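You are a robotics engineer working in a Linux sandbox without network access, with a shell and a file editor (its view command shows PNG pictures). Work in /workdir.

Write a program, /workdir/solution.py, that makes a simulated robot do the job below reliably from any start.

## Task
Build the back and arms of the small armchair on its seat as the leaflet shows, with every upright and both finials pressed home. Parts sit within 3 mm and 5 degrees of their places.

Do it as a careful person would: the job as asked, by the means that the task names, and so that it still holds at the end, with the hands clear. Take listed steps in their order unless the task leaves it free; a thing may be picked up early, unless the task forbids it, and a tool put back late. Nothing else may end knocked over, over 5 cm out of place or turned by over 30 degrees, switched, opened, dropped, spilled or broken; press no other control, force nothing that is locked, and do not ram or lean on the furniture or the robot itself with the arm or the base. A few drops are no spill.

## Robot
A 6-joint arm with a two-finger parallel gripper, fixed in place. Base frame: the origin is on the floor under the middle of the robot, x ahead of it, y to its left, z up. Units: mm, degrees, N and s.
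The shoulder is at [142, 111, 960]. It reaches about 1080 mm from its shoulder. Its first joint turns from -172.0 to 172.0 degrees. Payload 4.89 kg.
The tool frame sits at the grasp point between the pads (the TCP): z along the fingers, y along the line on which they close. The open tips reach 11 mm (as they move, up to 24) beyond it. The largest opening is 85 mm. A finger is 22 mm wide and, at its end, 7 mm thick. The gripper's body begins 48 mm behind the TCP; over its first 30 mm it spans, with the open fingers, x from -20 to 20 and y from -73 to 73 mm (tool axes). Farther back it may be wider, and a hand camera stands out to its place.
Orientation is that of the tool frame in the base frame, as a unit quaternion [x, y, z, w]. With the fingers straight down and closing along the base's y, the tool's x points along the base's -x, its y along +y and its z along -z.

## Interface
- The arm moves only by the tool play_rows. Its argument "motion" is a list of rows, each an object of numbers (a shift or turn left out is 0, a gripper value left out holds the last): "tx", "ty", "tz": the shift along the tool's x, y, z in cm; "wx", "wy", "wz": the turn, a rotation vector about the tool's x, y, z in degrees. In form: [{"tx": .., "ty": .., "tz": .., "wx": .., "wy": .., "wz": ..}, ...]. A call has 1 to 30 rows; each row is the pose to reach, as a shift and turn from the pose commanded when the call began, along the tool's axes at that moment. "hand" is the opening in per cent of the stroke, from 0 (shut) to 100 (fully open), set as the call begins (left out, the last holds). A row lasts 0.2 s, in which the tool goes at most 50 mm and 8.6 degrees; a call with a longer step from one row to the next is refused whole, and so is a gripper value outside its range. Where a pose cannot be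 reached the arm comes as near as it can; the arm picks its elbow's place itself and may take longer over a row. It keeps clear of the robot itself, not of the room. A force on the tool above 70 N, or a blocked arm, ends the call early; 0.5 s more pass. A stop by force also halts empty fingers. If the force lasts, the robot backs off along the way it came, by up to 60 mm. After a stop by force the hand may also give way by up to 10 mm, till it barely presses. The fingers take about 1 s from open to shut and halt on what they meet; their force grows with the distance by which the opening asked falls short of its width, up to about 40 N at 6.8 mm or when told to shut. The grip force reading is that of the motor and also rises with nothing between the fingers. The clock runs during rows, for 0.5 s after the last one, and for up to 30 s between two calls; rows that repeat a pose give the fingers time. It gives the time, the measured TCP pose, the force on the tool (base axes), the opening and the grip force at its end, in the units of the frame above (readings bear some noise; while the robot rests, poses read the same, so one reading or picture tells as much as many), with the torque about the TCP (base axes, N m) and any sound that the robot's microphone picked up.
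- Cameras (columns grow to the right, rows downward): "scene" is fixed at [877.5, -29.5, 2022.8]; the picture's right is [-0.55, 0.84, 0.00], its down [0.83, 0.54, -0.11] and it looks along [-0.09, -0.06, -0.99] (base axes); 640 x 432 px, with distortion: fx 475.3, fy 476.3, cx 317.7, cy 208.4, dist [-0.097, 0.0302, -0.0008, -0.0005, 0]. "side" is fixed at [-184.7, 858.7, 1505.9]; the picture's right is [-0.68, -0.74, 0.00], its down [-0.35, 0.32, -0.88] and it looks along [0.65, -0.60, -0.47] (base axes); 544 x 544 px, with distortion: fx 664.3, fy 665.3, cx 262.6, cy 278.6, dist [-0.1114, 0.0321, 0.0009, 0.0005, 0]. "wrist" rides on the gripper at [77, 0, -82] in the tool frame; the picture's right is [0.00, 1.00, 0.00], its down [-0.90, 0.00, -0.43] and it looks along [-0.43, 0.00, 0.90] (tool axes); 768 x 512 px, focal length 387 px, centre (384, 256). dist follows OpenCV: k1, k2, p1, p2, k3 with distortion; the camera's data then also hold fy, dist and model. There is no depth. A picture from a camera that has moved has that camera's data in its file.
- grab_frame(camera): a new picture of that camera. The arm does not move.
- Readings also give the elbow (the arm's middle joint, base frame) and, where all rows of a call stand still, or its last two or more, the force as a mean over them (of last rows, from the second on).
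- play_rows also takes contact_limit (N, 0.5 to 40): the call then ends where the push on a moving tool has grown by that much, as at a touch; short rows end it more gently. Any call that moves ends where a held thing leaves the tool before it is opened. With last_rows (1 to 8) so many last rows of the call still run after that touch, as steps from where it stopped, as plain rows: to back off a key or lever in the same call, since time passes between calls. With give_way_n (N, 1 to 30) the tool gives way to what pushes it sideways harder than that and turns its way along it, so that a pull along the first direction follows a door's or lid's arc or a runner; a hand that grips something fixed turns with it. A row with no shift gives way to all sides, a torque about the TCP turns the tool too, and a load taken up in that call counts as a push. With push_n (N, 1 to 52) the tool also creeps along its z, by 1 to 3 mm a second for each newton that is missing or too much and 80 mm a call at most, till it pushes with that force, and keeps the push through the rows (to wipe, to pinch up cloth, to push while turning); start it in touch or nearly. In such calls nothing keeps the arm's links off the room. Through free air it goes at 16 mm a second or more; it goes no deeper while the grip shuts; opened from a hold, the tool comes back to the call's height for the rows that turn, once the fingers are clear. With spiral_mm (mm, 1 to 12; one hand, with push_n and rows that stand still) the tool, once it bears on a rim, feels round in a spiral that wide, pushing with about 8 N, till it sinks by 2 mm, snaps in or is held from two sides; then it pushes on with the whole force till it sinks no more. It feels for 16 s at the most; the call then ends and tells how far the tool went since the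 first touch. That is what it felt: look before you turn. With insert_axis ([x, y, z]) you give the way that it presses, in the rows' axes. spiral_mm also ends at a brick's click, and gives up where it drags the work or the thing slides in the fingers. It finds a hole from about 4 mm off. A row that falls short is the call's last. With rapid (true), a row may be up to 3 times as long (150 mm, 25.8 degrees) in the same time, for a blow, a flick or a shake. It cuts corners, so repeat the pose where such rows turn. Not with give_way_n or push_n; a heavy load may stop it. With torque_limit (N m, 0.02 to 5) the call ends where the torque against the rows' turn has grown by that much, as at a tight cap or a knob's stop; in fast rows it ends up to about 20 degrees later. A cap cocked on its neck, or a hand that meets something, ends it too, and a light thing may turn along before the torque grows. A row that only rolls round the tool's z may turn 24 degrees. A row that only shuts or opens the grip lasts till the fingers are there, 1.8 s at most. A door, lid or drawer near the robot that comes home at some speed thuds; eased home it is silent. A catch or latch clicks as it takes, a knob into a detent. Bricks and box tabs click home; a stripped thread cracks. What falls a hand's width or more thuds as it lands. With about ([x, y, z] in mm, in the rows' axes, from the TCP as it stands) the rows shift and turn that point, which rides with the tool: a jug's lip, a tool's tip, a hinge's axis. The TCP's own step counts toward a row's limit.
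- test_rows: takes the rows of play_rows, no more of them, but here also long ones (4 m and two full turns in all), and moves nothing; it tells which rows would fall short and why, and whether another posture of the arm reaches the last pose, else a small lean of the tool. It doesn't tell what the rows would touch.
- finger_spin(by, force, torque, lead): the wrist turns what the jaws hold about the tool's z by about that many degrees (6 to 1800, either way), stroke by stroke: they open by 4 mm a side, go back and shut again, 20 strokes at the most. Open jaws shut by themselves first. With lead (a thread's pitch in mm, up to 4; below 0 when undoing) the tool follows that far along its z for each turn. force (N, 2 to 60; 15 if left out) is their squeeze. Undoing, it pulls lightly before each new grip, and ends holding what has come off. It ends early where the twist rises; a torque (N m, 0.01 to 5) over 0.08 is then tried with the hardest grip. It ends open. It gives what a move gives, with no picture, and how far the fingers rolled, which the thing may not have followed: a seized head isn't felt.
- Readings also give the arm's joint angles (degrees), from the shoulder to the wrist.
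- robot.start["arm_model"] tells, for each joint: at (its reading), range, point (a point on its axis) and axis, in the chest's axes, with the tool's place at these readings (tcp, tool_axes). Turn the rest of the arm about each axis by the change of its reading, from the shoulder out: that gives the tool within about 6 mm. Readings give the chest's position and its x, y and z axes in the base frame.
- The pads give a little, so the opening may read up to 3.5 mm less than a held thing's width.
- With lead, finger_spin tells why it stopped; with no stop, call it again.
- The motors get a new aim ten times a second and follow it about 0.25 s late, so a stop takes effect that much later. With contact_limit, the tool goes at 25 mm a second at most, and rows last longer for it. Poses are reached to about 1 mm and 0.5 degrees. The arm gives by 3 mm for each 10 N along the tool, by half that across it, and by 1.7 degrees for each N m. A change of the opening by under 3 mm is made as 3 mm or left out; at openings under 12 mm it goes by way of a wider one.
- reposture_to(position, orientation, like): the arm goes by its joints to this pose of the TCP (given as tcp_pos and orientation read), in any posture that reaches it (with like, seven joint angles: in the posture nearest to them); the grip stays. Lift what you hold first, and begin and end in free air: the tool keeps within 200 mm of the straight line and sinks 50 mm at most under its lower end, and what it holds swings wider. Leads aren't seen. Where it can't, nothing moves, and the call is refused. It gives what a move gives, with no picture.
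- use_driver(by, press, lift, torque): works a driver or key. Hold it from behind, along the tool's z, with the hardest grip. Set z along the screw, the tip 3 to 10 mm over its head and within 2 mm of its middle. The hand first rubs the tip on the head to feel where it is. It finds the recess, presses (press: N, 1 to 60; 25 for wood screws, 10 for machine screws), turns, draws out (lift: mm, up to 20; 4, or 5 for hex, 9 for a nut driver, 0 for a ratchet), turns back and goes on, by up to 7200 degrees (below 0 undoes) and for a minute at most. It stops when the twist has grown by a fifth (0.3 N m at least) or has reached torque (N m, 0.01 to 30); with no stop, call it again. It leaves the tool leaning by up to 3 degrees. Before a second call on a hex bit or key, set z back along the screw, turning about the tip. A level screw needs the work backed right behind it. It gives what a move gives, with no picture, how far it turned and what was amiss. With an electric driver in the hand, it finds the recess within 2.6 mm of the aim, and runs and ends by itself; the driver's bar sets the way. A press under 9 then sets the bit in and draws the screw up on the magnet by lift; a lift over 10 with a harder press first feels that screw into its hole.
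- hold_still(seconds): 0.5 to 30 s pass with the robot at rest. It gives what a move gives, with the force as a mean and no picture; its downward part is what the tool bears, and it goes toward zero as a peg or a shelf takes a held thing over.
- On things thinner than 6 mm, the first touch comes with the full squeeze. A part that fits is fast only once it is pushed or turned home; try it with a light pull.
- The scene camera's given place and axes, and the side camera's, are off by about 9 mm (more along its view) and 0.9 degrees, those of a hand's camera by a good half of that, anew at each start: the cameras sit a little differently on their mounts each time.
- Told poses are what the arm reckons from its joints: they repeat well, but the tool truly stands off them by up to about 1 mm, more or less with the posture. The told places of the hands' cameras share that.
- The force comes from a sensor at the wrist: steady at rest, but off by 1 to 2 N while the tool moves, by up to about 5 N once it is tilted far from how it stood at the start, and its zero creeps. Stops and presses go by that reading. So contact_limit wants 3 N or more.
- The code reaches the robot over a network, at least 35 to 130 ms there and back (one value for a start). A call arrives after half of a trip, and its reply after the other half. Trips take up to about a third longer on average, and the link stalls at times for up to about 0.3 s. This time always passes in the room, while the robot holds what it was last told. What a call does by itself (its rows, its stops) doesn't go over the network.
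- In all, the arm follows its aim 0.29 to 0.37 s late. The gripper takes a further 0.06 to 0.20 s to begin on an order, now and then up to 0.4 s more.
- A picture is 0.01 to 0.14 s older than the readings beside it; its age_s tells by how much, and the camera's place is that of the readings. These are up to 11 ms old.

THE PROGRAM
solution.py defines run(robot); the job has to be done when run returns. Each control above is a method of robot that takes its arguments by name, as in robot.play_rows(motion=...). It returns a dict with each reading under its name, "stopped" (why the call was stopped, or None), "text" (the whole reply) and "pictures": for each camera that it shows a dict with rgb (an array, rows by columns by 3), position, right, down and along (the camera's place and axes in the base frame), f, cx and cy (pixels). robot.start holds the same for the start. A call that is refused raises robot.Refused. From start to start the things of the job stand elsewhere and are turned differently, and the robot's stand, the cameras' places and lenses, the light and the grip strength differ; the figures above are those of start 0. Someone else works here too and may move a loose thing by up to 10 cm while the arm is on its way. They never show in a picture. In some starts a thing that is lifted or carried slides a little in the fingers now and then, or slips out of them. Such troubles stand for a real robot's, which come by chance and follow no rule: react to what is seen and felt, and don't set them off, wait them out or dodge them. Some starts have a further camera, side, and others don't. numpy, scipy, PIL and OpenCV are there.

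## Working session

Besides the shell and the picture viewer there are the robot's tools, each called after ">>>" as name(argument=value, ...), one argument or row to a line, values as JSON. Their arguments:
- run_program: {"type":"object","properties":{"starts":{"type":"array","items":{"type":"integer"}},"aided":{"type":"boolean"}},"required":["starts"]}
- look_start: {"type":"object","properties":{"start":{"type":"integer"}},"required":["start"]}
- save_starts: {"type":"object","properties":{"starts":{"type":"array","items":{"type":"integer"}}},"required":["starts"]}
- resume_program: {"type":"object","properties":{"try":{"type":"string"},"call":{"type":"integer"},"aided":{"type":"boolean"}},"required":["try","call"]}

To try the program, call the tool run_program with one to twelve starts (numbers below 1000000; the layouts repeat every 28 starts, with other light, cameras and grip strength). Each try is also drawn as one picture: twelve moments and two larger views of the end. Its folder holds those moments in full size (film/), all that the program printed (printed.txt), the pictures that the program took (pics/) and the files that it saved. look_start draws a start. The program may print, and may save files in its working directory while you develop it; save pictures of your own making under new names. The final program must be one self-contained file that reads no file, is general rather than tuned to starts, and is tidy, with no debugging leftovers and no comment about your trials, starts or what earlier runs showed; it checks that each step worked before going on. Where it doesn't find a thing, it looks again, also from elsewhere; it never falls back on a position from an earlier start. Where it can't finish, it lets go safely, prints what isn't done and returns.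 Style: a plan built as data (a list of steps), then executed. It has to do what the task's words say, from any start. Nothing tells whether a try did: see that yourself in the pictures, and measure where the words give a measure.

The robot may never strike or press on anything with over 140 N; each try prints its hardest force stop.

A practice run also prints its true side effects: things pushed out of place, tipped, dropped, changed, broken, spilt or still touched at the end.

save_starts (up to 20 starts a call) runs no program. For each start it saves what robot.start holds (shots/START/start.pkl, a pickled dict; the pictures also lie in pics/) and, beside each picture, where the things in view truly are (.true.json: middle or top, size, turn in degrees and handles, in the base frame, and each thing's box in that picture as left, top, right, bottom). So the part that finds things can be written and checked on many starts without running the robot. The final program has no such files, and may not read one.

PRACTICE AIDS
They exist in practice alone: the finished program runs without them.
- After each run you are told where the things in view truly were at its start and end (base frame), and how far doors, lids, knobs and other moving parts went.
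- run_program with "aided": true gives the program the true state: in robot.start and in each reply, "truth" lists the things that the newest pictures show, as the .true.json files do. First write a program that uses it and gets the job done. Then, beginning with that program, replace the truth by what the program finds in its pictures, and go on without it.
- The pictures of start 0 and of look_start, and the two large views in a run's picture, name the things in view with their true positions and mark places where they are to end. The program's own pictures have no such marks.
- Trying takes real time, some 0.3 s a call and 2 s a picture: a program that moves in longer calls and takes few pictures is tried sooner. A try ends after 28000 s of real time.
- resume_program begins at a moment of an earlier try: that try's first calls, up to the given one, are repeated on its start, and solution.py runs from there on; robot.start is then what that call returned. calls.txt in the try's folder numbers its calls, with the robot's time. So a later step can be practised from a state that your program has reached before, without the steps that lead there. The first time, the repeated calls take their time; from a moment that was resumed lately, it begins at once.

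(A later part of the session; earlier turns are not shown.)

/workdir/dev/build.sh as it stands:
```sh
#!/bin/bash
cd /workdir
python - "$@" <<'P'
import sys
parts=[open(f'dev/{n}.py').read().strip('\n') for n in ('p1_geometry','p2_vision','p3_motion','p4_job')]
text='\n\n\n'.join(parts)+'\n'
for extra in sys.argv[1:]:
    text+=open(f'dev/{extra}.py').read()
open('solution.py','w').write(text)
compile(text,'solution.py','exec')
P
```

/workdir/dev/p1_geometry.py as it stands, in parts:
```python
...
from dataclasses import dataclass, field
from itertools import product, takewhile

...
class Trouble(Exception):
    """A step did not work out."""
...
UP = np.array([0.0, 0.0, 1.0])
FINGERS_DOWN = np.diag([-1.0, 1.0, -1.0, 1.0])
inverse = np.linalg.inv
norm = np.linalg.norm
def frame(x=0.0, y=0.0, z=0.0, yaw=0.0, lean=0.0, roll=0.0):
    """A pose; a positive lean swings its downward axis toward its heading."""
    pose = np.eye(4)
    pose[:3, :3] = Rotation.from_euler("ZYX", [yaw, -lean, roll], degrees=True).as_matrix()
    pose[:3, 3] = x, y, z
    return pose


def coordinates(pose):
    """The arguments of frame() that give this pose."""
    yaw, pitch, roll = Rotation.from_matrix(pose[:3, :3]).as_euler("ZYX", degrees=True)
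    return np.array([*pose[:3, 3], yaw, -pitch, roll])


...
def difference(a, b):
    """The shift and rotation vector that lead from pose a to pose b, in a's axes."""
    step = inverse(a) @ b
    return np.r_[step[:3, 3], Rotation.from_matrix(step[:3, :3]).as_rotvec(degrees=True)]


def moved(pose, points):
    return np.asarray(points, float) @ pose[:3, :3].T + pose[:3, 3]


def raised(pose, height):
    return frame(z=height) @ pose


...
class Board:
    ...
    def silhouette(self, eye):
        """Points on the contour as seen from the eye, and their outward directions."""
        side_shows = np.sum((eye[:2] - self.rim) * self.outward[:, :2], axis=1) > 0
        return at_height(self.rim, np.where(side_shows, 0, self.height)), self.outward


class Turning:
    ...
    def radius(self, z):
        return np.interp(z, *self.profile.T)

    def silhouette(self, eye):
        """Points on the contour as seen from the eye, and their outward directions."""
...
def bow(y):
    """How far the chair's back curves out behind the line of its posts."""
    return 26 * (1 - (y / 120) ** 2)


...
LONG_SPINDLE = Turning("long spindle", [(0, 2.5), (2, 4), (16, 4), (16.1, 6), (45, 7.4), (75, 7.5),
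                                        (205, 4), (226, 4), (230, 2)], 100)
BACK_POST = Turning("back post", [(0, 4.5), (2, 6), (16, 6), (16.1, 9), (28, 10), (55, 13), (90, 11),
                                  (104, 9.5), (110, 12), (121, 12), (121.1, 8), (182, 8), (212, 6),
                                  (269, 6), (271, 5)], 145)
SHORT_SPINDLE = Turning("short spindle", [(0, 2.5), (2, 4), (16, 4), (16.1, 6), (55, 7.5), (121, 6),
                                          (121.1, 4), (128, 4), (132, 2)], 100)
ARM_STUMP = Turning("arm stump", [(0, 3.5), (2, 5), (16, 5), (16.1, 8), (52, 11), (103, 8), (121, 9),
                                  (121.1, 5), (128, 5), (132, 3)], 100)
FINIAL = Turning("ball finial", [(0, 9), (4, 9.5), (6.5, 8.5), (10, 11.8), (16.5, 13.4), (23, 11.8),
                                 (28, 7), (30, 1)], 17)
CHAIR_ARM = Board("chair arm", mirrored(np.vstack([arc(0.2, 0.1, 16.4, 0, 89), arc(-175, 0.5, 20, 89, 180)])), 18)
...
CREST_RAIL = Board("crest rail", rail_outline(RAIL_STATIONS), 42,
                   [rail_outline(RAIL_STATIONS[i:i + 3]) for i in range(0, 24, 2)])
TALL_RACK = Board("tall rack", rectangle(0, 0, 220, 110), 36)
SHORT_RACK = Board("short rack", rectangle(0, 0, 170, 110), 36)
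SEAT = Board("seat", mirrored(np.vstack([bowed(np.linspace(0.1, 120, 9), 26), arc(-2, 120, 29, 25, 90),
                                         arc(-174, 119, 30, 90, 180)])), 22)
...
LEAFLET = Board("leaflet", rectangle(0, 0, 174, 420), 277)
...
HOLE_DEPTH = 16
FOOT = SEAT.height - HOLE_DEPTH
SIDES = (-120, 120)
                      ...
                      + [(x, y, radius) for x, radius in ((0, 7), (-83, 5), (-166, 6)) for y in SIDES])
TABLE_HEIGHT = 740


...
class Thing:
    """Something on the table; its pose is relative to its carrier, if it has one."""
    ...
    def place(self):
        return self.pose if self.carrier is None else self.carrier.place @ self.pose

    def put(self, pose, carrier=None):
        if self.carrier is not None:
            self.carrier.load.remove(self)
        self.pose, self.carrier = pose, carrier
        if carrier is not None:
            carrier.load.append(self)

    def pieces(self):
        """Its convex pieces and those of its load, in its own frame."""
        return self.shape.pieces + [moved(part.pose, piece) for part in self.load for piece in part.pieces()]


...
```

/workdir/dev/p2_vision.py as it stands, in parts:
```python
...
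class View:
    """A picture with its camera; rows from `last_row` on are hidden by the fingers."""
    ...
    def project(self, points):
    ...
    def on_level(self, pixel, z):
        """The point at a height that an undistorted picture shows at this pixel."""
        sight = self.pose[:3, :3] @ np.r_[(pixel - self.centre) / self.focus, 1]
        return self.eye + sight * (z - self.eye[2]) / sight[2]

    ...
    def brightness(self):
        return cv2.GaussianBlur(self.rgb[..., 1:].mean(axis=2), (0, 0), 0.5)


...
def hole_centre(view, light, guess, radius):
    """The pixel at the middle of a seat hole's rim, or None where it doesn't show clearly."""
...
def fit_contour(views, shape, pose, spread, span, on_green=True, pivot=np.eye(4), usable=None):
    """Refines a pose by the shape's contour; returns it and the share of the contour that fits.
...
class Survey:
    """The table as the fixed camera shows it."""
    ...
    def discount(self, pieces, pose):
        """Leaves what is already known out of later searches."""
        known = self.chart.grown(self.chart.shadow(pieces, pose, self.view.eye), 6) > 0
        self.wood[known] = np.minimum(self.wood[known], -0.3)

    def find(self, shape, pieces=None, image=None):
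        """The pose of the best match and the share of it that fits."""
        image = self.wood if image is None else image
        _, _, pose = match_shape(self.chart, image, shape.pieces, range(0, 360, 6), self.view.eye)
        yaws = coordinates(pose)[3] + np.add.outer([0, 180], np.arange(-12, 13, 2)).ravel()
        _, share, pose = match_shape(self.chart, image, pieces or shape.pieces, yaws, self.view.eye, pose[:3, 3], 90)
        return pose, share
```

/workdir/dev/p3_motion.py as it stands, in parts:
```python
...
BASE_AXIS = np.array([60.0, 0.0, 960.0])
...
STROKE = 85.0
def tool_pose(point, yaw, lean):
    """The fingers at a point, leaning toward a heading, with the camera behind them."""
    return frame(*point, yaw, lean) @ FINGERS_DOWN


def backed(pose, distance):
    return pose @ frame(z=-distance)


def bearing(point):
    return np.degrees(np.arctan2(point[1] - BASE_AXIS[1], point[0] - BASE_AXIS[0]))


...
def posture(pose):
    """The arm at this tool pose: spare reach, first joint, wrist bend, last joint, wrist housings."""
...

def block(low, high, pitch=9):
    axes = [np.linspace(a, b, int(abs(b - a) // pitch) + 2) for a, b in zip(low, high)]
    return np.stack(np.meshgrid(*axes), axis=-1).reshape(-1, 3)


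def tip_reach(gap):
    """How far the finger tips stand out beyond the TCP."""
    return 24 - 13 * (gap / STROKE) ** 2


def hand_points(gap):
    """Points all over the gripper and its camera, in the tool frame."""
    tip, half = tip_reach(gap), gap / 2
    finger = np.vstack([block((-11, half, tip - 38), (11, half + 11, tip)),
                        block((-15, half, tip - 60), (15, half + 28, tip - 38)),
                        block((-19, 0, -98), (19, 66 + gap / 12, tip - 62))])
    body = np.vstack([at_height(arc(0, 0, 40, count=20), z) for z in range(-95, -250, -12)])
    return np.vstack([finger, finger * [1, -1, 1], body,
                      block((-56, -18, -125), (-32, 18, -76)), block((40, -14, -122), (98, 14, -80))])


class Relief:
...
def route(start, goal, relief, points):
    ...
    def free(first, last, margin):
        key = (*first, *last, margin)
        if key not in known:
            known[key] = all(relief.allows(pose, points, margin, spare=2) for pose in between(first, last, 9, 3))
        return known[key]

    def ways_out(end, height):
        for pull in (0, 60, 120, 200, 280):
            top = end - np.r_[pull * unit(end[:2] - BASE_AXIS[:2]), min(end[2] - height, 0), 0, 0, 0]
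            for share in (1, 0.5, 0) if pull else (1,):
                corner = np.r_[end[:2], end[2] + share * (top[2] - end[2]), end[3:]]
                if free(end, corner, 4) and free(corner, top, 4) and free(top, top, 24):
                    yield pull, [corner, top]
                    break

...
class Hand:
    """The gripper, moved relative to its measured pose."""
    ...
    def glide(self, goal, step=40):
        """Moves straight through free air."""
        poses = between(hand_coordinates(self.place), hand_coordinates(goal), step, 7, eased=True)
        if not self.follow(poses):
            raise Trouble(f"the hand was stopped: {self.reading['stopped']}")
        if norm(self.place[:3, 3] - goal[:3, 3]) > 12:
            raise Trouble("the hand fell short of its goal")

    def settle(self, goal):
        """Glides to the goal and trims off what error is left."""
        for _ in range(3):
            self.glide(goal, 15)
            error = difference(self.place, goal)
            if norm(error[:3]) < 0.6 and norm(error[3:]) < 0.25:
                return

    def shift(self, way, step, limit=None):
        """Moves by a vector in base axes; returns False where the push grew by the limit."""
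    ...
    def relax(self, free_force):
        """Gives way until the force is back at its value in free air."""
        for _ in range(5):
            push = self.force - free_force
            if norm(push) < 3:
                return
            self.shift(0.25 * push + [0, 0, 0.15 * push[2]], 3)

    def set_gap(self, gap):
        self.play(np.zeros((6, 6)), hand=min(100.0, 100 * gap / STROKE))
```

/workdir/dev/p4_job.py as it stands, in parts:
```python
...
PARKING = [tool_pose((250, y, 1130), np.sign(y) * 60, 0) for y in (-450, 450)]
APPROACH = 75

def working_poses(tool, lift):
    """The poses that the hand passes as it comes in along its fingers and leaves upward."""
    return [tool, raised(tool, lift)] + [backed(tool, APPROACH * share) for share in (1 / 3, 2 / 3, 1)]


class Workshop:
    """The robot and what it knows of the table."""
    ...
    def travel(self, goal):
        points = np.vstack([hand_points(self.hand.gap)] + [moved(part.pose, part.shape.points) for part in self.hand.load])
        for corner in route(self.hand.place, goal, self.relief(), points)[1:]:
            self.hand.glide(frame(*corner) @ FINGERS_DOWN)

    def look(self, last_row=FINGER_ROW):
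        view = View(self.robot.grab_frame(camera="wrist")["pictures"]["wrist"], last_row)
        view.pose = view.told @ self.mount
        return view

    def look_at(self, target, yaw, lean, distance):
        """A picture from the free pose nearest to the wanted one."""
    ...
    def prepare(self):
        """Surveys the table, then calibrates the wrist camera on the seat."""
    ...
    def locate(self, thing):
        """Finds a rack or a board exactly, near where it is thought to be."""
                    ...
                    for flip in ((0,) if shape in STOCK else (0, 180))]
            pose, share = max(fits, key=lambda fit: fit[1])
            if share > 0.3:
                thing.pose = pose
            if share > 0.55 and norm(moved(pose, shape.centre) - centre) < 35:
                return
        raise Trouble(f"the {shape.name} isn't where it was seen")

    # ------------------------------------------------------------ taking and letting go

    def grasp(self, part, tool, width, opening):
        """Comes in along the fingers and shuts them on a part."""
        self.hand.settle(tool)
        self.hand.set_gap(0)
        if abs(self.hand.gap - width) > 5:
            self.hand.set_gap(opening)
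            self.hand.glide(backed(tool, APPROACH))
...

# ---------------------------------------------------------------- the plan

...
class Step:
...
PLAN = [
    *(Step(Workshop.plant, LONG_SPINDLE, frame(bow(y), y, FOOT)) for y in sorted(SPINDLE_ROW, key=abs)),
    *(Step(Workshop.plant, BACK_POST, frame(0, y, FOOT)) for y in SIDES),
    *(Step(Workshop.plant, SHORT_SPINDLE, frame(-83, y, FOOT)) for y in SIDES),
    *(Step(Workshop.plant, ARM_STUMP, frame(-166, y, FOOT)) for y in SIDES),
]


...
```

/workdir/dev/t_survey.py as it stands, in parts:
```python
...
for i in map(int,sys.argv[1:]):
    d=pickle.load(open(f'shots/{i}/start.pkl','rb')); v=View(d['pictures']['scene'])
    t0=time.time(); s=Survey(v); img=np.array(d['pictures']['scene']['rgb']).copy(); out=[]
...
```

>>> run_program(
  starts=[0],
  aided=true,
)

```text
start 0: the program ran to its end; ended at 144 s after 61 calls; force stops 0; side effects: armchair spindle4 is still touched; picture: runs/009_start0/film.png
truly, at the start (base frame, mm): chair arm middle [840.0, -426.0, 749.0], turned -90.0 degrees; chair arm middle [857.0, -582.0, 749.0], turned -28.0 degrees; curved crest rail middle [788.0, 427.0, 761.0], turned 154.0 degrees; back post middle [856.0, 288.0, 883.0], turned -83.0 degrees; back post middle [863.0, 232.0, 883.0], turned -83.0 degrees; long spindle middle [801.0, 281.0, 863.0], turned -83.0 degrees; long spindle middle [807.0, 225.0, 863.0], turned -83.0 degrees; long spindle middle [745.0, 275.0, 863.0], turned -83.0 degrees; long spindle middle [751.0, 219.0, 863.0], turned -83.0 degrees; long spindle middle [693.0, 240.0, 863.0], turned -83.0 degrees; arm stump middle [846.0, -279.0, 814.0], turned -96.0 degrees; arm stump middle [840.0, -335.0, 814.0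], turned -96.0 degrees; short spindle middle [790.0, -274.0, 814.0], turned -96.0 degrees; short spindle middle [784.0, -330.0, 814.0], turned -96.0 degrees; ball finial middle [734.0, -268.0, 791.0], turned -96.0 degrees; ball finial middle [729.0, -324.0, 791.0], turned -96.0 degrees
truly, at the end (base frame, mm): chair arm middle [840.0, -426.0, 749.0], turned -90.0 degrees; chair arm middle [857.0, -582.0, 749.0], turned -28.0 degrees; curved crest rail middle [788.0, 427.0, 761.0], turned 154.0 degrees; back post middle [856.0, 288.0, 883.0], turned -83.0 degrees; back post middle [863.0, 232.0, 883.0], turned -83.0 degrees; long spindle middle [801.0, 281.0, 863.0], turned -83.0 degrees; long spindle middle [807.0, 225.0, 863.0], turned -83.0 degrees; long spindle middle [745.0, 275.0, 863.0], turned -83.0 degrees; long spindle middle [752.0, 218.0, 908.0], turned -83.0 degrees; long spindle middle [924.0, -50.0, 861.0], turned -109.0 degrees; arm stump middle [846.0, -279.0, 814.0], turned -96.0 degrees; arm stump middle [840.0, -335.0, 814.0], turned -96.0 degrees; short spindle middle [790.0, -274.0, 814.0], turned -96.0 degrees; short spindle middle [784.0, -330.0, 814.0], turned -96.0 degrees; ball finial middle [734.0, -268.0, 791.0], turned -96.0 degrees; ball finial middle [729.0, -324.0, 791.0], turned -96.0 degrees
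[17] calibrated [0.72, 2.69, 5.22, -0.92, 0.03, 0.01] [897.87, -51.46, 739.73, 0.1, -0.0, 0.0] 0.12
[17] calibrated [0.66, 2.57, 5.23, -0.93, 0.03, 0.05] [897.84, -51.5, 739.71, 0.05, -0.0, 0.0] 0.13
[18]    set_gap {'hand': np.float64(32.53393665158371)} [743.6 -64.7 893.6] F [-0.8 -1.4  1.7] gap 27.6   
[20] fit#0 locate tall rack moved [-1.5  0.7  0.   0.   0.   0.7] share 0.76 yaw 6.7 
[26] fit#1 plant tall rack moved [0.4 0.3 0.  0.  0.  0. ] share 0.76 yaw 6.7 
[26] fit#2 plant long spindle moved [-0.5  0.5  0.   0.   0.  -0. ] share 0.96 yaw 20.7 true-fit [0.6 1.  0.3] yaw -83.0 tilt 0
[30]    set_gap {'hand': 0.0} [692.4 238.2 847.6] F [-0.6 -0.1  1.7] gap 14.3   
[31]    shift {'contact_limit': 6} [692.4 238.4 892.5] F [-0.5 -0.8  0.6] gap 14.3   
[37] fit#3 see_in_hand long spindle moved [ 0.6 -0.2 -1.   0.1 -0.2 -0. ] share 0.72 yaw -5.0 true-fit [-0.4  1.2  1.4] yaw -109.0 tilt 0
[37] hole None
[39]    shift {'contact_limit': 9} [922.3 -51.1 850.6] F [-1.3 -2.8  2. ] gap 14.3 stopped in row 17: the force on the tool changed by as much as was asked; the commanded pose now lies on the row's line, as far along as the tool got  
[40]    press_home  [922.1 -51.1 850.6] F [-1.7 -2.8  7. ] gap 14.3   
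[41]    press_home  [922.  -51.1 850.4] F [-2.  -2.7 11.6] gap 14.3   
[42]    press_home  [921.8 -51.2 849.4] F [-2.  -2.6 15. ] gap 14.3   
[43]    press_home  [922.3 -51.3 845.8] F [-1.  -1.1 14.1] gap 14.3  snap 
[44]    press_home  [922.6 -51.3 845.8] F [-0.1 -1.4  5.9] gap 14.3   
[45]    press_home  [923.2 -51.  846. ] F [-2.1 -2.7  2.1] gap 14.3   
[46]    set_gap {'hand': np.float64(32.53393665158371)} [923.2 -51.  846. ] F [-1.2 -1.9  1. ] gap 27.6   
[48]    set_gap {'hand': np.float64(32.53393665158371)} [869.8 -45.9 898.1] F [-1.4 -2.5  0.7] gap 27.6   
[50] fit#4 locate tall rack moved [-1.7  0.   0.   0.   0.  -0. ] share 0.74 yaw 6.7 
[56] fit#5 plant tall rack moved [-4.7  0.   0.   0.   0.   0.1] share 0.63 yaw 6.8 
[56] fit#6 plant long spindle moved [-0.5  0.4  0.   0.   0.  -0. ] share 0.94 yaw 22.4 true-fit [-0.6  1.5  0.3] yaw -83.0 tilt 0
[60]    set_gap {'hand': 0.0} [752.5 217.3 847.8] F [-0.8 -0.2  1.4] gap 14.0   
[61]    shift {'contact_limit': 6} [752.6 217.3 892.4] F [-1.3 -0.5  0.6] gap 14.0   
[61] TROUBLE there is no free way for the hand
Not done: there is no free way for the hand
calls 61 real 103 cpu 12
```

```bash
cd /workdir; cat > dev/show.py <<'E'
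"""show.py RUN i j k ... : overlays of logged fits"""
import pickle,sys
exec(open('dev/p1_geometry.py').read()+open('dev/p2_vision.py').read()+open('dev/p3_motion.py').read())
SH={s.name:s for s in (LONG_SPINDLE,BACK_POST,SHORT_SPINDLE,ARM_STUMP,FINIAL,CHAIR_ARM,CREST_RAIL,TALL_RACK,SHORT_RACK,SEAT)}
def load(run):
    import glob
    return pickle.load(open(glob.glob(f'runs/{run}*/log.pkl')[0],'rb'))
def view_of(e):
    v=View.__new__(View); v.told=e['told']; v.pose=e['cam']; v.focus=e['f']; v.centre=e['c']; v.size=e['size']; v.distortion=np.zeros(5)
    v.rgb=cv2.imdecode(e['jpg'],1)[...,::-1].astype(np.float32); return v
def tile(e,crop=None,zoom=1,poses=None):
    v=view_of(e); img=v.rgb.astype(np.uint8)
    x0,y0,x1,y1=crop or (84,0,684,400)
    img=cv2.resize(img[y0:y1,x0:x1],None,fx=zoom,fy=zoom,interpolation=cv2.INTER_CUBIC)
    for pose,c in poses or ((e['pose'],(0,0,255)),(e['out'],(255,0,0))):
        pts,_=SH[e['shape']].silhouette(moved(inverse(pose),v.eye))
        for p in (v.project(moved(pose,pts))-[x0,y0]+0.5)*zoom-0.5:
            if abs(p).max()<5000: cv2.circle(img,tuple(np.round(p*16).astype(int)),12,c,-1,cv2.LINE_AA,4)
    return img
def sheet(tiles,n=3,name='pics/show.png'):
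    tiles=list(tiles); n=min(n,len(tiles))
    while len(tiles)%n: tiles.append(tiles[0]*0)
    cv2.imwrite(name,np.vstack([np.hstack(tiles[k:k+n]) for k in range(0,len(tiles),n)])[...,::-1])
if __name__=='__main__':
    L=load(sys.argv[1]); a=sys.argv[2:]; crop=None; zoom=1
    if a[0].startswith('c'): *crop,zoom=map(int,a[0][1:].split(',')); a=a[1:]
    sheet([tile(L[int(i)],crop,zoom) for i in a],3 if not crop else max(1,1800//((crop[2]-crop[0])*zoom)))
E
python dev/show.py 009 0 3 5
```

```text
(no output)
```

View /workdir/pics/show.png

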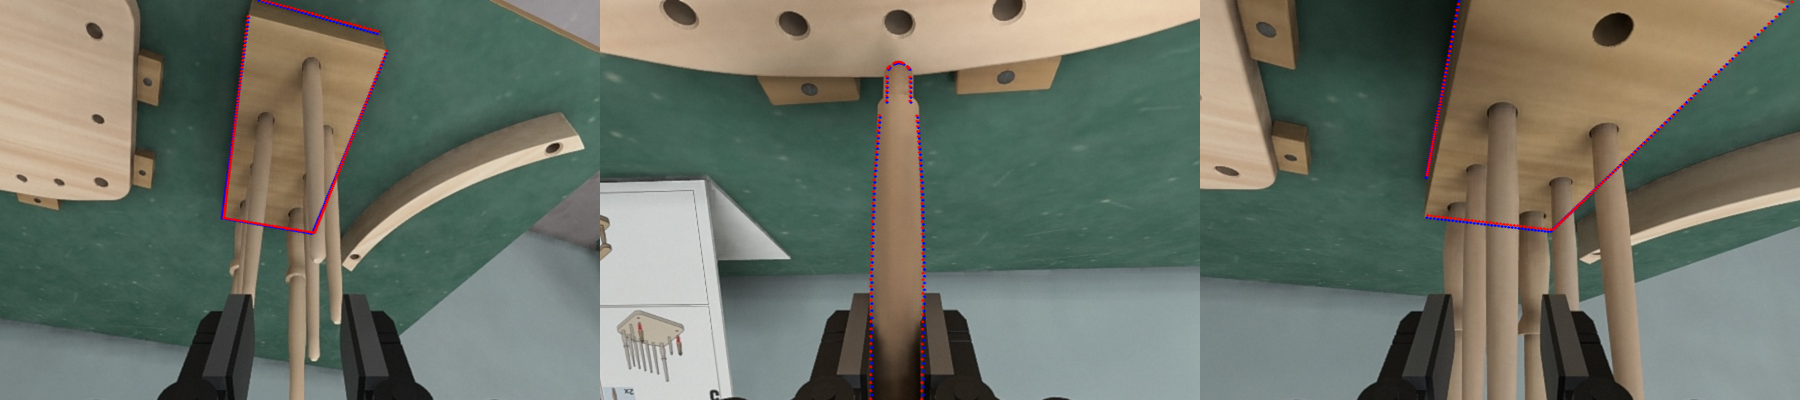

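```bash
cd /workdir; python - <<'E'
p=open('dev/p3_motion.py').read()
p=p.replace("free(end, corner, 4) and free(corner, top, 4)","free(end, corner, 2) and free(corner, top, 2)")
p=p.replace("hand=min(100.0, 100 * gap / STROKE)","hand=float(min(100, 100 * gap / STROKE))")
open('dev/p3_motion.py','w').write(p)
p=open('dev/p1_geometry.py').read()
p=p.replace("TABLE_HEIGHT = 740\n","POST_TOP = FOOT + BACK_POST.height\nARM_LEVEL = FOOT + 121\nRAIL_LEVEL = FOOT + 217\nTABLE_HEIGHT = 740\n")
open('dev/p1_geometry.py','w').write(p)
p=open('dev/p4_job.py').read()
head=p[:p.index("    # ------------------------------------------------------------ taking and letting go")]
head=head.replace('''def working_poses(tool, lift):''','''@dataclass(frozen=True, eq=False)
class Grip:
    """A tool pose in a part's frame, the part's width there, and how little it is liked."""
    pose: np.ndarray
    width: float
    cost: float

    @property
    def opening(self):
        return self.width + 14


def tip_grip(point, yaw, lean, width, cost):
    """A grip with the lowest corner of the finger tips at the point's height."""
    tips = tool_pose(point + 11 * abs(np.sin(np.radians(lean))) * UP, yaw, lean)
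    return Grip(backed(tips, tip_reach(width)), width, cost)


def grips(shape, makeshift=False):
    """Ways to hold a part, best first; makeshift ones only serve to bring it nearer."""
    if shape is CHAIR_ARM:
        choices = (product(range(-170, 0, 25), (0, 180), range(-45, 46, 15)) if makeshift
                   else product((-125, -105, -145), (0,), (-15, 0, 10, 20, 30)))
        found = [tip_grip(np.array([x, 0, 3]), yaw, lean, 33 - x * 0.045, abs(x + (90 if makeshift else 125)) / 15
                          + abs(lean) / 15) for x, yaw, lean in choices]
    elif shape is CREST_RAIL:
        found = [tip_grip(np.array([bow(y), y, 12]), side + np.degrees(y / 277), lean, 20.5, abs(y) / 20 + abs(lean) / 15)
                 for y, side, lean in product(range(-90, 91, 15), (-90, 90), range(-45, 46, 15))]
    elif shape is FINIAL:
        found = [tip_grip(np.array([9 * np.sin(np.radians(lean)), 0, 3]), 0, lean, 26, abs(lean - 30) / 5)
                 for lean in (30, 20, 40)]
    else:
        found = [Grip(tool_pose(shape.held_at * UP, 0, 45), 2 * shape.radius(shape.held_at), 0)]
    return sorted(found, key=lambda grip: grip.cost)


def working_poses(tool, lift):''')
body='''    # ------------------------------------------------------------ choosing a grip

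    @staticmethod
    def roomiest(relief, place, grip, lift, spins=False):
        """The part's pose, spun about its axis if it may be, and the room that leaves the hand."""
        points = hand_points(grip.opening)
        turns = range(-75, 76, 5) if spins else (0,)
        facing = frame(*place[:3, 3], bearing(place[:3, 3])) if spins else place
        leeway, _, turn = max((relief.leeway(working_poses(facing @ frame(yaw=turn) @ grip.pose, lift), points),
                               -abs(turn), turn) for turn in turns)
        return facing @ frame(yaw=turn), leeway

    def choose_grip(self, part, source, target, lift, makeshift=False):
        """A grip that works at both places and the part's poses there, or None."""
        relief, spins = self.relief(part), isinstance(part.shape, Turning)
        best, best_cost = None, np.inf
        for grip in grips(part.shape, makeshift):
            if grip.cost - 2 < best_cost:
                start, room = self.roomiest(relief, source, grip, 45, spins)
                end, more_room = self.roomiest(relief, target, grip, lift, spins) if room else (None, 0)
                cost = grip.cost - min(room, more_room) / 6
                if more_room and cost < best_cost:
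                    best, best_cost = (grip, start, end), cost
        return best

    def free_spots(self, board):
        """Poses on the bare table that a board could be put down at, the nearest first."""
        relief, chart = self.relief(board), self.survey.chart
        inside = cv2.erode(self.survey.top, np.ones((15, 15), np.uint8))
        here = moved(board.pose, board.shape.centre)
        spots = sorted(product(range(520, 1000, 40), range(-640, 640, 40)), key=lambda spot: norm(spot - here[:2]))
        for (x, y), turn in product(spots, (0, 30, -30, 60, -60, 90, -90)):
            pose = frame(x, y, self.table, bearing((x, y)) + turn) @ frame(*-board.shape.centre[:2])
            rim = moved(pose, board.shape.points)
            cells = (moved(inverse(self.scene_error), rim)[:, :2] - chart.corner) / chart.cell
            if map_coordinates(inside, cells.T[::-1], order=0).all() and relief.room(rim, 36) > -1:
                yield pose

    def plan_detour(self, board, home, lift):
        """A makeshift grip and a spot from which the board can be taken properly, or None."""
        if self.choose_grip(board, board.pose, board.pose, 45, True):
            for spot in self.free_spots(board):
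                if self.choose_grip(board, spot, home, lift):
                    if plan := self.choose_grip(board, board.pose, spot, 45, True):
                        return plan
        return None

    # ------------------------------------------------------------ taking and letting go

    def take(self, part, grip, pose):
        """Comes in along the fingers, shuts them on a part and lifts it."""
        hand, tool = self.hand, pose @ grip.pose
        hand.set_gap(grip.opening)
        self.travel(backed(tool, APPROACH))
        view = self.look()
        if part.carrier:
            fit_contour([view], part.carrier.shape, part.carrier.pose, [2, 2, 0, 0, 0, 1], 5)
            fit_contour([view], part.shape, pose, [2, 3, 0, 0, 0, 0], 8, False,
                        usable=lambda points: moved(pose, points)[:, 2] > self.table + 38)
        else:
            pose, _ = fit_contour([view], part.shape, pose, [2, 2, 0, 0, 0, 1], 8)
            tool = pose @ grip.pose
        hand.settle(tool)
        hand.set_gap(0)
        if abs(hand.gap - grip.width) > 5:
            hand.set_gap(grip.opening)
            hand.glide(backed(tool, APPROACH))
            raise Trouble(f"the fingers missed the {part.shape.name}")
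        if part in self.boards:
            self.boards.remove(part)
        slack = difference(hand.place, tool)
        part.put(frame(slack[0], 0, slack[2]) @ inverse(grip.pose), hand)
        if not hand.shift(45 * UP, 3, limit=6):
            raise Trouble(f"the {part.shape.name} doesn't come free")

    def let_go(self, part, grip, pose, carrier):
        part.put(pose, carrier)
        self.hand.set_gap(grip.opening)
        self.hand.glide(backed(self.hand.place, APPROACH), 20)

    def see_in_hand(self, part, view, spread, pivot, usable=None):
        pose, share = fit_contour([view], part.shape, part.place, spread, 12, False, pivot, usable)
        part.pose = inverse(self.hand.place) @ pose
        return share

    def press_home(self, free_force):
        """Pushes down ever harder until the joint snaps."""
        for _ in range(12):
            if "snap" in self.hand.heard or (self.hand.force - free_force)[2] > 36:
                break
            self.hand.shift(-3 * UP, 1)
        self.hand.relax(free_force)
        return "snap" in self.hand.heard

    # ------------------------------------------------------------ the steps

    def next_in_rack(self, shape):
        parts = [part for rack in self.racks for part in rack.load if part.shape is shape]
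        return min(parts, key=lambda part: norm(part.place[:2, 3] - BASE_AXIS[:2]))

    def plant(self, step):
        """Takes an upright from its rack and presses it into its hole in the seat."""
        shape, hand = step.shape, self.hand
        pin = self.next_in_rack(shape)
        self.locate(pin.carrier)
        grip, source, home = self.choose_grip(pin, pin.place, self.chair.place @ step.place, 30)
        self.take(pin, grip, source)
        self.travel(raised(home, HOLE_DEPTH + 14) @ grip.pose)
        view = self.look()
        self.see_in_hand(pin, view, [0.7, 1, 3, 0.5, 0.7, 0], frame(z=shape.held_at))
        mouth = moved(home, HOLE_DEPTH * UP)
        pixel = hole_centre(view, view.brightness(), mouth, shape.radius(8) + 1)
        aim = home.copy()
        if pixel is not None:
            aim[:2, 3] = view.on_level(pixel, mouth[2])[:2]
        hand.settle(raised(aim, HOLE_DEPTH + 5) @ inverse(pin.pose))
        free_force, hand.heard = hand.force, ""
        hand.shift(-(HOLE_DEPTH + 7) * UP, 1.5, limit=9)
        if pin.place[2, 3] > mouth[2] - 4:
            raise Trouble(f"the {shape.name} missed its hole")
        if not self.press_home(free_force):
            raise Trouble(f"the {shape.name} didn't snap home")
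        self.let_go(pin, grip, step.place, self.chair)

    def thread(self, step):
        """Threads a board over the posts and lowers it onto the uprights."""
        shape, hand = step.shape, self.hand
        home = self.chair.place @ step.place
        lift = POST_TOP + 10 - step.place[2, 3]
        board = min((board for board in self.boards if board.shape is shape),
                    key=lambda board: norm(moved(board.pose, shape.centre) - home[:3, 3]))
        self.locate(board)
        plan = self.choose_grip(board, board.pose, home, lift)
        if plan is None:
            grip, source, spot = self.plan_detour(board, home, lift)
            self.take(board, grip, source)
            self.travel(raised(spot, 15) @ grip.pose)
            hand.shift(-20 * UP, 1.5, limit=4)
            self.let_go(board, grip, board.place, None)
            self.boards.append(board)
            self.locate(board)
            plan = self.choose_grip(board, board.pose, home, lift)
        grip, source, _ = plan
        self.take(board, grip, source)
        self.travel(raised(home, lift) @ grip.pose)
        view = self.look()
        self.see_in_hand(board, view, [3, 0.5, 2, 0.3, 1.5, 0.3] if shape is CHAIR_ARM else [0.5, 3, 2, 1.5, 0.3, 0.5],
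                         frame(*grip.pose[:3, 3]))
        hand.settle(raised(home, lift - 4) @ inverse(board.pose))
        free_force, hand.heard = hand.force, ""
        for _ in range(12):
            left = board.place[2, 3] - home[2, 3]
            if not hand.shift(-min(left + 6, 25) * UP, 2, limit=9):
                break
        self.press_home(free_force)
        self.let_go(board, grip, step.place, self.chair)

    def cap(self, step):
        """Presses a finial onto a post."""
        hand = self.hand
        finial = self.next_in_rack(step.shape)
        self.locate(finial.carrier)
        grip, source, home = self.choose_grip(finial, finial.place, self.chair.place @ step.place, 25)
        self.take(finial, grip, source)
        self.travel(raised(home, 25) @ grip.pose)
        view = self.look(None)
        fit_contour([view], FINIAL, finial.place, [1, 1, 1, 0, 0, 0], 8, False)
        hand.settle(raised(home, 17) @ inverse(finial.pose))
        free_force, hand.heard = hand.force, ""
        hand.shift(-20 * UP, 1.5, limit=9)
        if not self.press_home(free_force):
            raise Trouble("the finial didn't snap home")
        self.let_go(finial, grip, step.place, self.chair)


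'''
plan=p[p.index("# ---------------------------------------------------------------- the plan"):].replace('''for y in SIDES),
]''','''for y in SIDES),
    *(Step(Workshop.thread, CHAIR_ARM, frame(0, y, ARM_LEVEL)) for y in SIDES),
    Step(Workshop.thread, CREST_RAIL, frame(z=RAIL_LEVEL)),
    *(Step(Workshop.cap, FINIAL, frame(0, y, RAIL_LEVEL + CREST_RAIL.height)) for y in SIDES),
]''')
open('dev/p4_job.py','w').write(head+body+plan)
E
cat > dev/mock.py <<'E'
"""planning only, on the saved starts with true places"""
import pickle,json,time,sys,os
for n in ('p1_geometry','p2_vision','p3_motion','p4_job'): exec(open(f'dev/{n}.py').read())
np.set_printoptions(suppress=True,linewidth=200,precision=0)
def world(i):
    d=pickle.load(open(f'shots/{i}/start.pkl','rb'))
    T=[]
    for cam in ('scene','side','wrist'):
        f=f'shots/{i}/pics/000_{cam}.true.json'
        if os.path.exists(f):
            for x in json.load(open(f))['things']:
                if not any(y['centre']==x['centre'] for y in T): T.append(x)
    class R: start=d
    s=Workshop(R); sv=s.survey=Survey(View(d['pictures']['scene']))
    by=lambda n:[x for x in T if x['name']==n]
    s.chair.pose,share=sv.find(SEAT); s.leaflet.pose,_=sv.find(LEAFLET,image=sv.paper)
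    if share<0.55 or len(by('back post'))<2 or len(by('arm stump'))<2 or len(by('chair arm'))<2 or not by('curved crest rail'): return None
    for rack,n,off in ((s.racks[0],'back post',84),(s.racks[1],'arm stump',56)):
        c=np.mean([x['centre'] for x in by(n)],0); rack.pose=frame(c[0],c[1],740,by(n)[0]['yaw']+90)@frame(-off)
    p,_=sv.find(TALL_RACK,s.racks[0].pieces()) if 0 else (None,0)
    sv.discount(SEAT.pieces,s.chair.pose); p,sh=sv.find(TALL_RACK,s.racks[0].pieces()); sv.discount(s.racks[0].pieces(),p); p,sh=sv.find(SHORT_RACK,s.racks[1].pieces())
    if sh>0.8:
        s.scene_error=frame(*(s.racks[1].pose-p)[:2,3]); s.chair.pose=s.scene_error@s.chair.pose; s.leaflet.pose=s.scene_error@s.leaflet.pose
    for x in by('chair arm'): s.boards.append(Thing(CHAIR_ARM,frame(*x['centre'][:2],740,x['yaw']+90)@frame(89.3)))
    x=by('curved crest rail')[0]; s.boards.append(Thing(CREST_RAIL,frame(*x['centre'][:2],740,x['yaw']+90)@frame(-8)))
    return s
def setpose(h,p,gap=None):
    h.reading=dict(tcp_pos=p[:3,3],orientation=Rotation.from_matrix(p[:3,:3]).as_quat(),finger_gap=h.gap if gap is None else gap,contact_force=[0,0,0])
Hand.glide=lambda h,g,step=0:setpose(h,g)
Workshop.look=lambda *a:None
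def carry(s,part,grip,src,dst,lift,carrier,rel):
    h=s.hand; setpose(h,h.place,grip.opening); s.travel(backed(src@grip.pose,APPROACH))
    if part in s.boards: s.boards.remove(part)
    part.put(inverse(grip.pose),h); setpose(h,raised(src@grip.pose,45),grip.width); s.travel(raised(dst,lift)@grip.pose)
    part.put(rel,carrier); setpose(h,backed(dst@grip.pose,APPROACH),grip.opening)
if __name__=='__main__':
  for i in map(int,sys.argv[1:]):
    s=world(i)
    if s is None: print(i,'hidden'); continue
    t=time.time(); setpose(s.hand,PARKING[0]); out=[]
    for step in PLAN:
        try:
            home=s.chair.place@step.place; sh=step.shape
            if isinstance(sh,Turning):
                part=s.next_in_rack(sh); lift=30; c=moved(part.carrier.pose,part.carrier.shape.centre)
            else:
                part=min((b for b in s.boards if b.shape is sh),key=lambda b:norm(moved(b.pose,sh.centre)-home[:3,3])); lift=POST_TOP+10-step.place[2,3]; c=moved(part.pose,sh.centre)
            s.look_at(c,bearing(c),25,370)
            plan=s.choose_grip(part,part.place,home,lift); tag=''
            if plan is None and not isinstance(sh,Turning):
                d=s.plan_detour(part,home,lift)
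                if d is None: raise Trouble('no detour')
                carry(s,part,*d,15,None,d[2]); s.boards.append(part); tag=f'D{norm(moved(d[2],sh.centre)-c):.0f}:'
                plan=s.choose_grip(part,part.place,home,lift)
            if plan is None: raise Trouble('no grip')
            g,a,b=plan; r=s.relief(part); pts=hand_points(g.opening)
            co=coordinates(g.pose@FINGERS_DOWN)
            out.append(tag+f'{r.leeway(working_poses(a@g.pose,45),pts)}/{r.leeway(working_poses(b@g.pose,lift),pts)}'+(f'({co[0] if sh is CHAIR_ARM else co[1]:.0f},{co[3]:.0f},{co[4]:.0f})' if not isinstance(sh,Turning) else f'({co[4]:.0f})' if sh is FINIAL else ''))
            carry(s,part,g,a,b,lift,s.chair,step.place)
        except Trouble as e:
            out.append(f'<{sh.name}: {e}>')
            if part in s.boards: s.boards.remove(part)
            part.put(step.place,s.chair); setpose(s.hand,PARKING[0])
    print(i,s.chair.pose[:2,3],*out,round(time.time()-t))
E
(python dev/mock.py $(seq 0 13) > /tmp/m1 &  python dev/mock.py $(seq 14 27) > /tmp/m2; wait); cat /tmp/m1 /tmp/m2
```

```text
0 [899. -45.] 12/12 12/3 <long spindle: no grip> 12/3 <long spindle: there is no free way for the hand> <long spindle: no grip> 12/9 12/12 12/12 12/12 12/12 12/12 12/12(-125,0,-0) <chair arm: no detour> 12/6(-101,-109,-30) 12/12(30) 12/12(30) 10
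1 [797. -53.] 12/12 12/3 <long spindle: there is no free way for the hand> <long spindle: no grip> 12/3 12/3 12/12 12/12 12/12 12/12 9/12 12/12 12/12(-125,0,-0) 12/12(-132,0,20) 12/9(0,-90,-0) 6/12(30) 12/12(30) 9
2 [842.   5.] 12/12 12/6 <long spindle: no grip> 12/3 12/3 12/9 12/12 12/12 12/12 12/12 12/12 12/12(-125,0,-0) 12/12(-125,0,-0) 12/12(6,-90,15) 12/12(30) 12/12(30) 9
3 hidden
4 [848. -52.] 12/12 12/3 <long spindle: there is no free way for the hand> <long spindle: no grip> 12/6 <long spindle: no grip> 12/12 12/12 12/12 12/12 6/12 12/12 12/12(-125,0,-0) 12/12(-125,0,-0) <crest rail: no detour> 12/12(30) 12/12(30) 7
5 [801.  51.] 12/12 12/6 <long spindle: no grip> 12/9 12/3 12/12 12/12 12/12 12/12 12/12 12/12 12/12(-125,0,-0) 12/12(-125,0,-0) 12/9(0,-90,-0) 12/12(30) 12/12(30) 9
6 [796. -92.] 12/12 12/3 <long spindle: there is no free way for the hand> <long spindle: no grip> 12/6 12/9 12/9 12/12 12/12 12/12 12/12 12/12 12/12(-125,0,-0) D116:12/12(-125,0,-0) 12/12(0,-90,-0) 9/12(30) 12/12(30) 18
7 [896. -47.] 12/12 12/3 <long spindle: no grip> 12/3 <long spindle: there is no free way for the hand> 12/3 12/12 12/12 12/12 12/12 12/12 12/12 12/12(-125,0,-0) 12/12(-125,0,-0) 12/9(-101,-109,-30) 12/12(30) 12/12(30) 9
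8 [ 794. -102.] 12/12 12/3 <long spindle: there is no free way for the hand> <long spindle: no grip> 12/3 <long spindle: there is no free way for the hand> 12/3 12/6 12/12 12/12 12/12 9/12 12/12 12/12(-125,0,-0) 12/12(-125,0,-0) 12/9(0,-90,-0) 9/12(30) 12/12(30) 8
9 [798.  -3.] 12/12 12/6 <long spindle: no grip> 12/6 12/6 12/12 12/12 12/12 12/12 6/12 12/12 12/12(-125,0,-0) 12/12(-125,0,-0) 12/9(0,-90,-0) 12/12(30) 12/12(30) 8
10 [ 797. -153.] 12/12 12/3 <long spindle: no grip> 12/3 12/6 12/6 12/12 12/12 12/12 12/12 12/12 12/12(-125,0,-0) 12/12(-125,0,-0) 12/9(0,90,-0) 9/12(30) 12/12(30) 8
11 [ 899. -150.] 12/12 12/3 <long spindle: there is no free way for the hand> <long spindle: no grip> <long spindle: no grip> <long spindle: no grip> 12/9 12/12 12/12 12/12 12/12 12/12 12/12(-129,0,10) <chair arm: no detour> D12:12/12(27,-87,30) 9/12(30) 12/12(30) 10
12 [ 849. -101.] 12/12 <long spindle: no grip> <long spindle: no grip> 12/3 12/3 12/9 12/12 12/12 12/12 12/12 12/12 6/12(-125,0,-0) 12/12(-125,0,-0) 12/12(-21,-93,-15) 9/12(30) 12/12(30) 10
13 [845.  45.] 12/12 12/6 <long spindle: no grip> 12/3 12/3 <long spindle: there is no free way for the hand> 12/12 12/12 12/12 12/12 12/12 12/12 3/12(-119,0,-15) 12/12(-125,0,-0) 12/9(0,-90,-0) 12/12(30) 12/12(30) 11
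14 [ 798. -101.] 12/12 12/3 <long spindle: there is no free way for the hand> 9/9 <long spindle: no grip> 12/9 12/9 12/12 12/12 12/12 12/12 12/12 3/12(-125,0,-0) 12/12(-125,0,-0) 12/9(0,-90,-0) 9/12(30) 12/12(30) 10
15 [853. -12.] 12/12 12/6 12/3 <long spindle: there is no free way for the hand> <long spindle: no grip> 12/3 <long spindle: there is no free way for the hand> 12/12 12/12 12/12 12/12 9/12 12/12 6/12(-125,0,-0) 12/12(-125,0,-0) 12/12(0,-90,-0) 12/12(30) 12/12(30) 9
16 [ 898. -150.] 12/12 12/3 <long spindle: there is no free way for the hand> 12/3 12/3 <long spindle: there is no free way for the hand> 12/3 <long spindle: there is no free way for the hand> 12/12 12/12 12/12 12/12 12/12 12/12 12/12(-129,0,10) <chair arm: no detour> D17:12/12(27,-87,30) 12/12(30) 12/12(30) 10
17 [ 850. -100.] 12/12 12/3 <long spindle: there is no free way for the hand> <long spindle: no grip> 12/3 12/9 12/9 12/12 12/12 12/12 12/12 12/12 12/12(-125,0,-0) 12/12(-129,0,10) 12/12(0,-90,-0) 9/12(30) 12/12(30) 8
18 hidden
19 [845.  -3.] 12/12 12/3 <long spindle: there is no free way for the hand> <long spindle: no grip> 12/3 <long spindle: there is no free way for the hand> 12/6 12/9 12/12 12/12 12/12 12/12 12/12 3/12(-125,0,-0) 12/12(-132,0,20) 12/9(0,90,-0) 12/12(30) 12/12(30) 9
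20 hidden
21 [ 828. -624.] 12/12 <long spindle: no grip> 12/9 <long spindle: no grip> 12/6 <back post: no grip> 12/12 12/12 12/12 12/12 12/12 <chair arm: no detour> <chair arm: no detour> D374:12/12(61,-81,45) <ball finial: no grip> 12/12(30) 10
22 [ 897. -100.] 12/12 12/3 <long spindle: there is no free way for the hand> <long spindle: no grip> 12/3 <long spindle: no grip> 12/12 12/12 12/12 12/12 3/12 12/12 3/12(-109,0,10) D67:12/12(-125,0,-0) D46:12/12(27,-87,30) 9/12(30) 12/12(30) 31
23 [746. -50.] 12/12 12/3 <long spindle: there is no free way for the hand> <long spindle: no grip> 12/6 12/3 12/12 12/12 12/12 12/12 6/12 12/12 12/12(-125,0,-0) 12/12(-125,0,-0) 12/9(0,-90,-0) 9/12(30) 12/12(30) 10
24 [ 751. -150.] 12/12 12/3 <long spindle: there is no free way for the hand> <long spindle: no grip> 12/3 12/3 <long spindle: there is no free way for the hand> 12/9 12/12 12/12 12/12 6/12 12/12 12/12(-125,0,-0) 12/12(-119,0,-15) 12/12(0,-90,-0) 9/12(30) 12/12(30) 8
25 [805.  46.] 12/12 12/6 <long spindle: no grip> <long spindle: no grip> 12/3 12/12 12/12 12/12 12/12 12/12 12/12 12/12(-125,0,-0) 12/12(-125,0,-0) 12/12(0,-90,-0) 12/12(30) 12/12(30) 6
26 [850. -99.] 12/12 12/3 <long spindle: no grip> 12/3 12/3 12/12 12/12 12/12 12/12 9/12 12/12 12/12(-125,0,-0) D29:12/12(-125,0,-0) 12/12(0,-90,-0) 12/12(30) 12/12(30) 11
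27 [799.  57.] 12/12 12/6 <long spindle: no grip> 12/6 12/3 <long spindle: there is no free way for the hand> 12/12 12/12 12/12 12/12 9/12 12/12 9/12(-125,0,-0) 12/12(-125,0,-0) 12/12(0,-90,-0) 12/12(30) 12/12(30) 9
```

```bash
cd /workdir; python - <<'E'
p=open('dev/p3_motion.py').read()
old=p[p.index("    tip, half = tip_reach(gap), gap / 2"):p.index("    body = np.vstack")]
new='''    tip, half = tip_reach(gap), gap / 2
    stations = np.array([(tip, 11, half + 7.5), (tip - 20, 11, half + 8), (tip - 36, 12, half + 16),
                         (tip - 46, 14, half + 31), (tip - 57, 19, half + 35),
                         (-58 - gap / 4, 19, 62 + gap / 8), (-98, 19, 62 + gap / 8)])
    levels = np.arange(tip, -98, -4)
    depths, widths = (np.interp(-levels, -stations[:, 0], column) for column in stations.T[1:])
    finger = np.vstack([block((-depth, half, z), (depth, width, z), 9, 1) for z, depth, width in zip(levels, depths, widths)])
'''
p=p.replace(old,new)
p=p.replace('''def block(low, high, pitch=9):
    axes = [np.linspace(a, b, int(abs(b - a) // pitch) + 2) for a, b in zip(low, high)]''','''def block(low, high):
    axes = [np.linspace(a, b, int(np.ceil((b - a) / 9)) + 1) for a, b in zip(low, high)]''').replace("(depth, width, z), 9, 1)","(depth, width, z))")
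p=p.replace("def hand_points(gap):","@lru_cache(maxsize=None)\ndef hand_points(gap):")
open('dev/p3_motion.py','w').write(p)
p=open('dev/p1_geometry.py').read()
p=p.replace("from itertools","from functools import lru_cache\nfrom itertools")
open('dev/p1_geometry.py','w').write(p)
p=open('dev/p4_job.py').read()
p=p.replace("Grip(tool_pose(shape.held_at * UP, 0, 45), 2","Grip(backed(tool_pose(shape.held_at * UP, 0, 45), 8), 2").replace("self.width + 14","self.width + 12")
open('dev/p4_job.py','w').write(p)
E
python dev/mock.py 0 1 11 16 24
cat > dev/x_drag.py <<'E'
def _run(robot):
    s = Workshop(robot); s.prepare(); h = s.hand
    b = max((b for b in s.boards if b.shape is CHAIR_ARM), key=lambda b: norm(moved(b.pose, b.shape.centre)[:2] - BASE_AXIS[:2]))
    s.locate(b)
    c = moved(b.pose, b.shape.centre); yaw = bearing(c); d = frame(yaw=yaw)[:3, 0]
    h.set_gap(50)
    g = tip_grip(np.r_[c[:2] - 8 * d[:2], s.table + 18], yaw, 45, 50, 0).pose @ frame()
    g = frame(*(7.8 * d)) @ g
    print("slack", posture(g)[:4], s.relief(b).leeway([g], hand_points(50)))
    s.travel(raised(g, 20))
    f0 = h.force
    h.shift(-30 * UP, 1.5, limit=4)
    h.shift(-3 * UP, 1)
    for k in range(4):
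        h.shift(-12 * d, 3)
    s.look()
    h.shift(40 * UP, 10)
    s.locate(b)
E
dev/build.sh tail x_drag
```

```text
0 [899. -45.] 12/12 12/9 12/6 12/6 12/6 12/12 12/12 12/12 12/12 12/12 12/12 12/12(-125,0,-0) <chair arm: no detour> 12/6(-101,-109,-30) 12/9(30) 12/9(30) 8
1 [797. -53.] 12/12 12/9 12/6 12/9 12/6 12/12 12/12 12/12 12/12 12/12 12/12 9/12(-125,0,-0) 12/12(-132,0,20) 12/9(0,-90,-0) 12/9(30) 12/9(30) 9
11 [ 899. -150.] 12/12 12/6 12/6 12/6 12/6 12/12 12/12 12/12 12/12 12/12 12/12 12/12(-129,0,10) <chair arm: no detour> D12:12/12(27,-87,30) 12/9(30) 12/9(30) 7
16 [ 898. -150.] 12/12 12/9 12/6 12/6 12/6 12/12 12/12 12/12 12/12 12/12 12/12 12/12(-129,0,10) <chair arm: no detour> D17:12/12(27,-87,30) 12/9(30) 12/9(30) 8
24 [ 751. -150.] 12/12 12/6 12/6 12/9 12/9 12/12 12/12 12/12 12/12 12/12 12/12 12/12(-125,0,-0) 12/12(-119,0,-15) 12/9(0,-90,-0) 12/9(30) 12/9(30) 11
```

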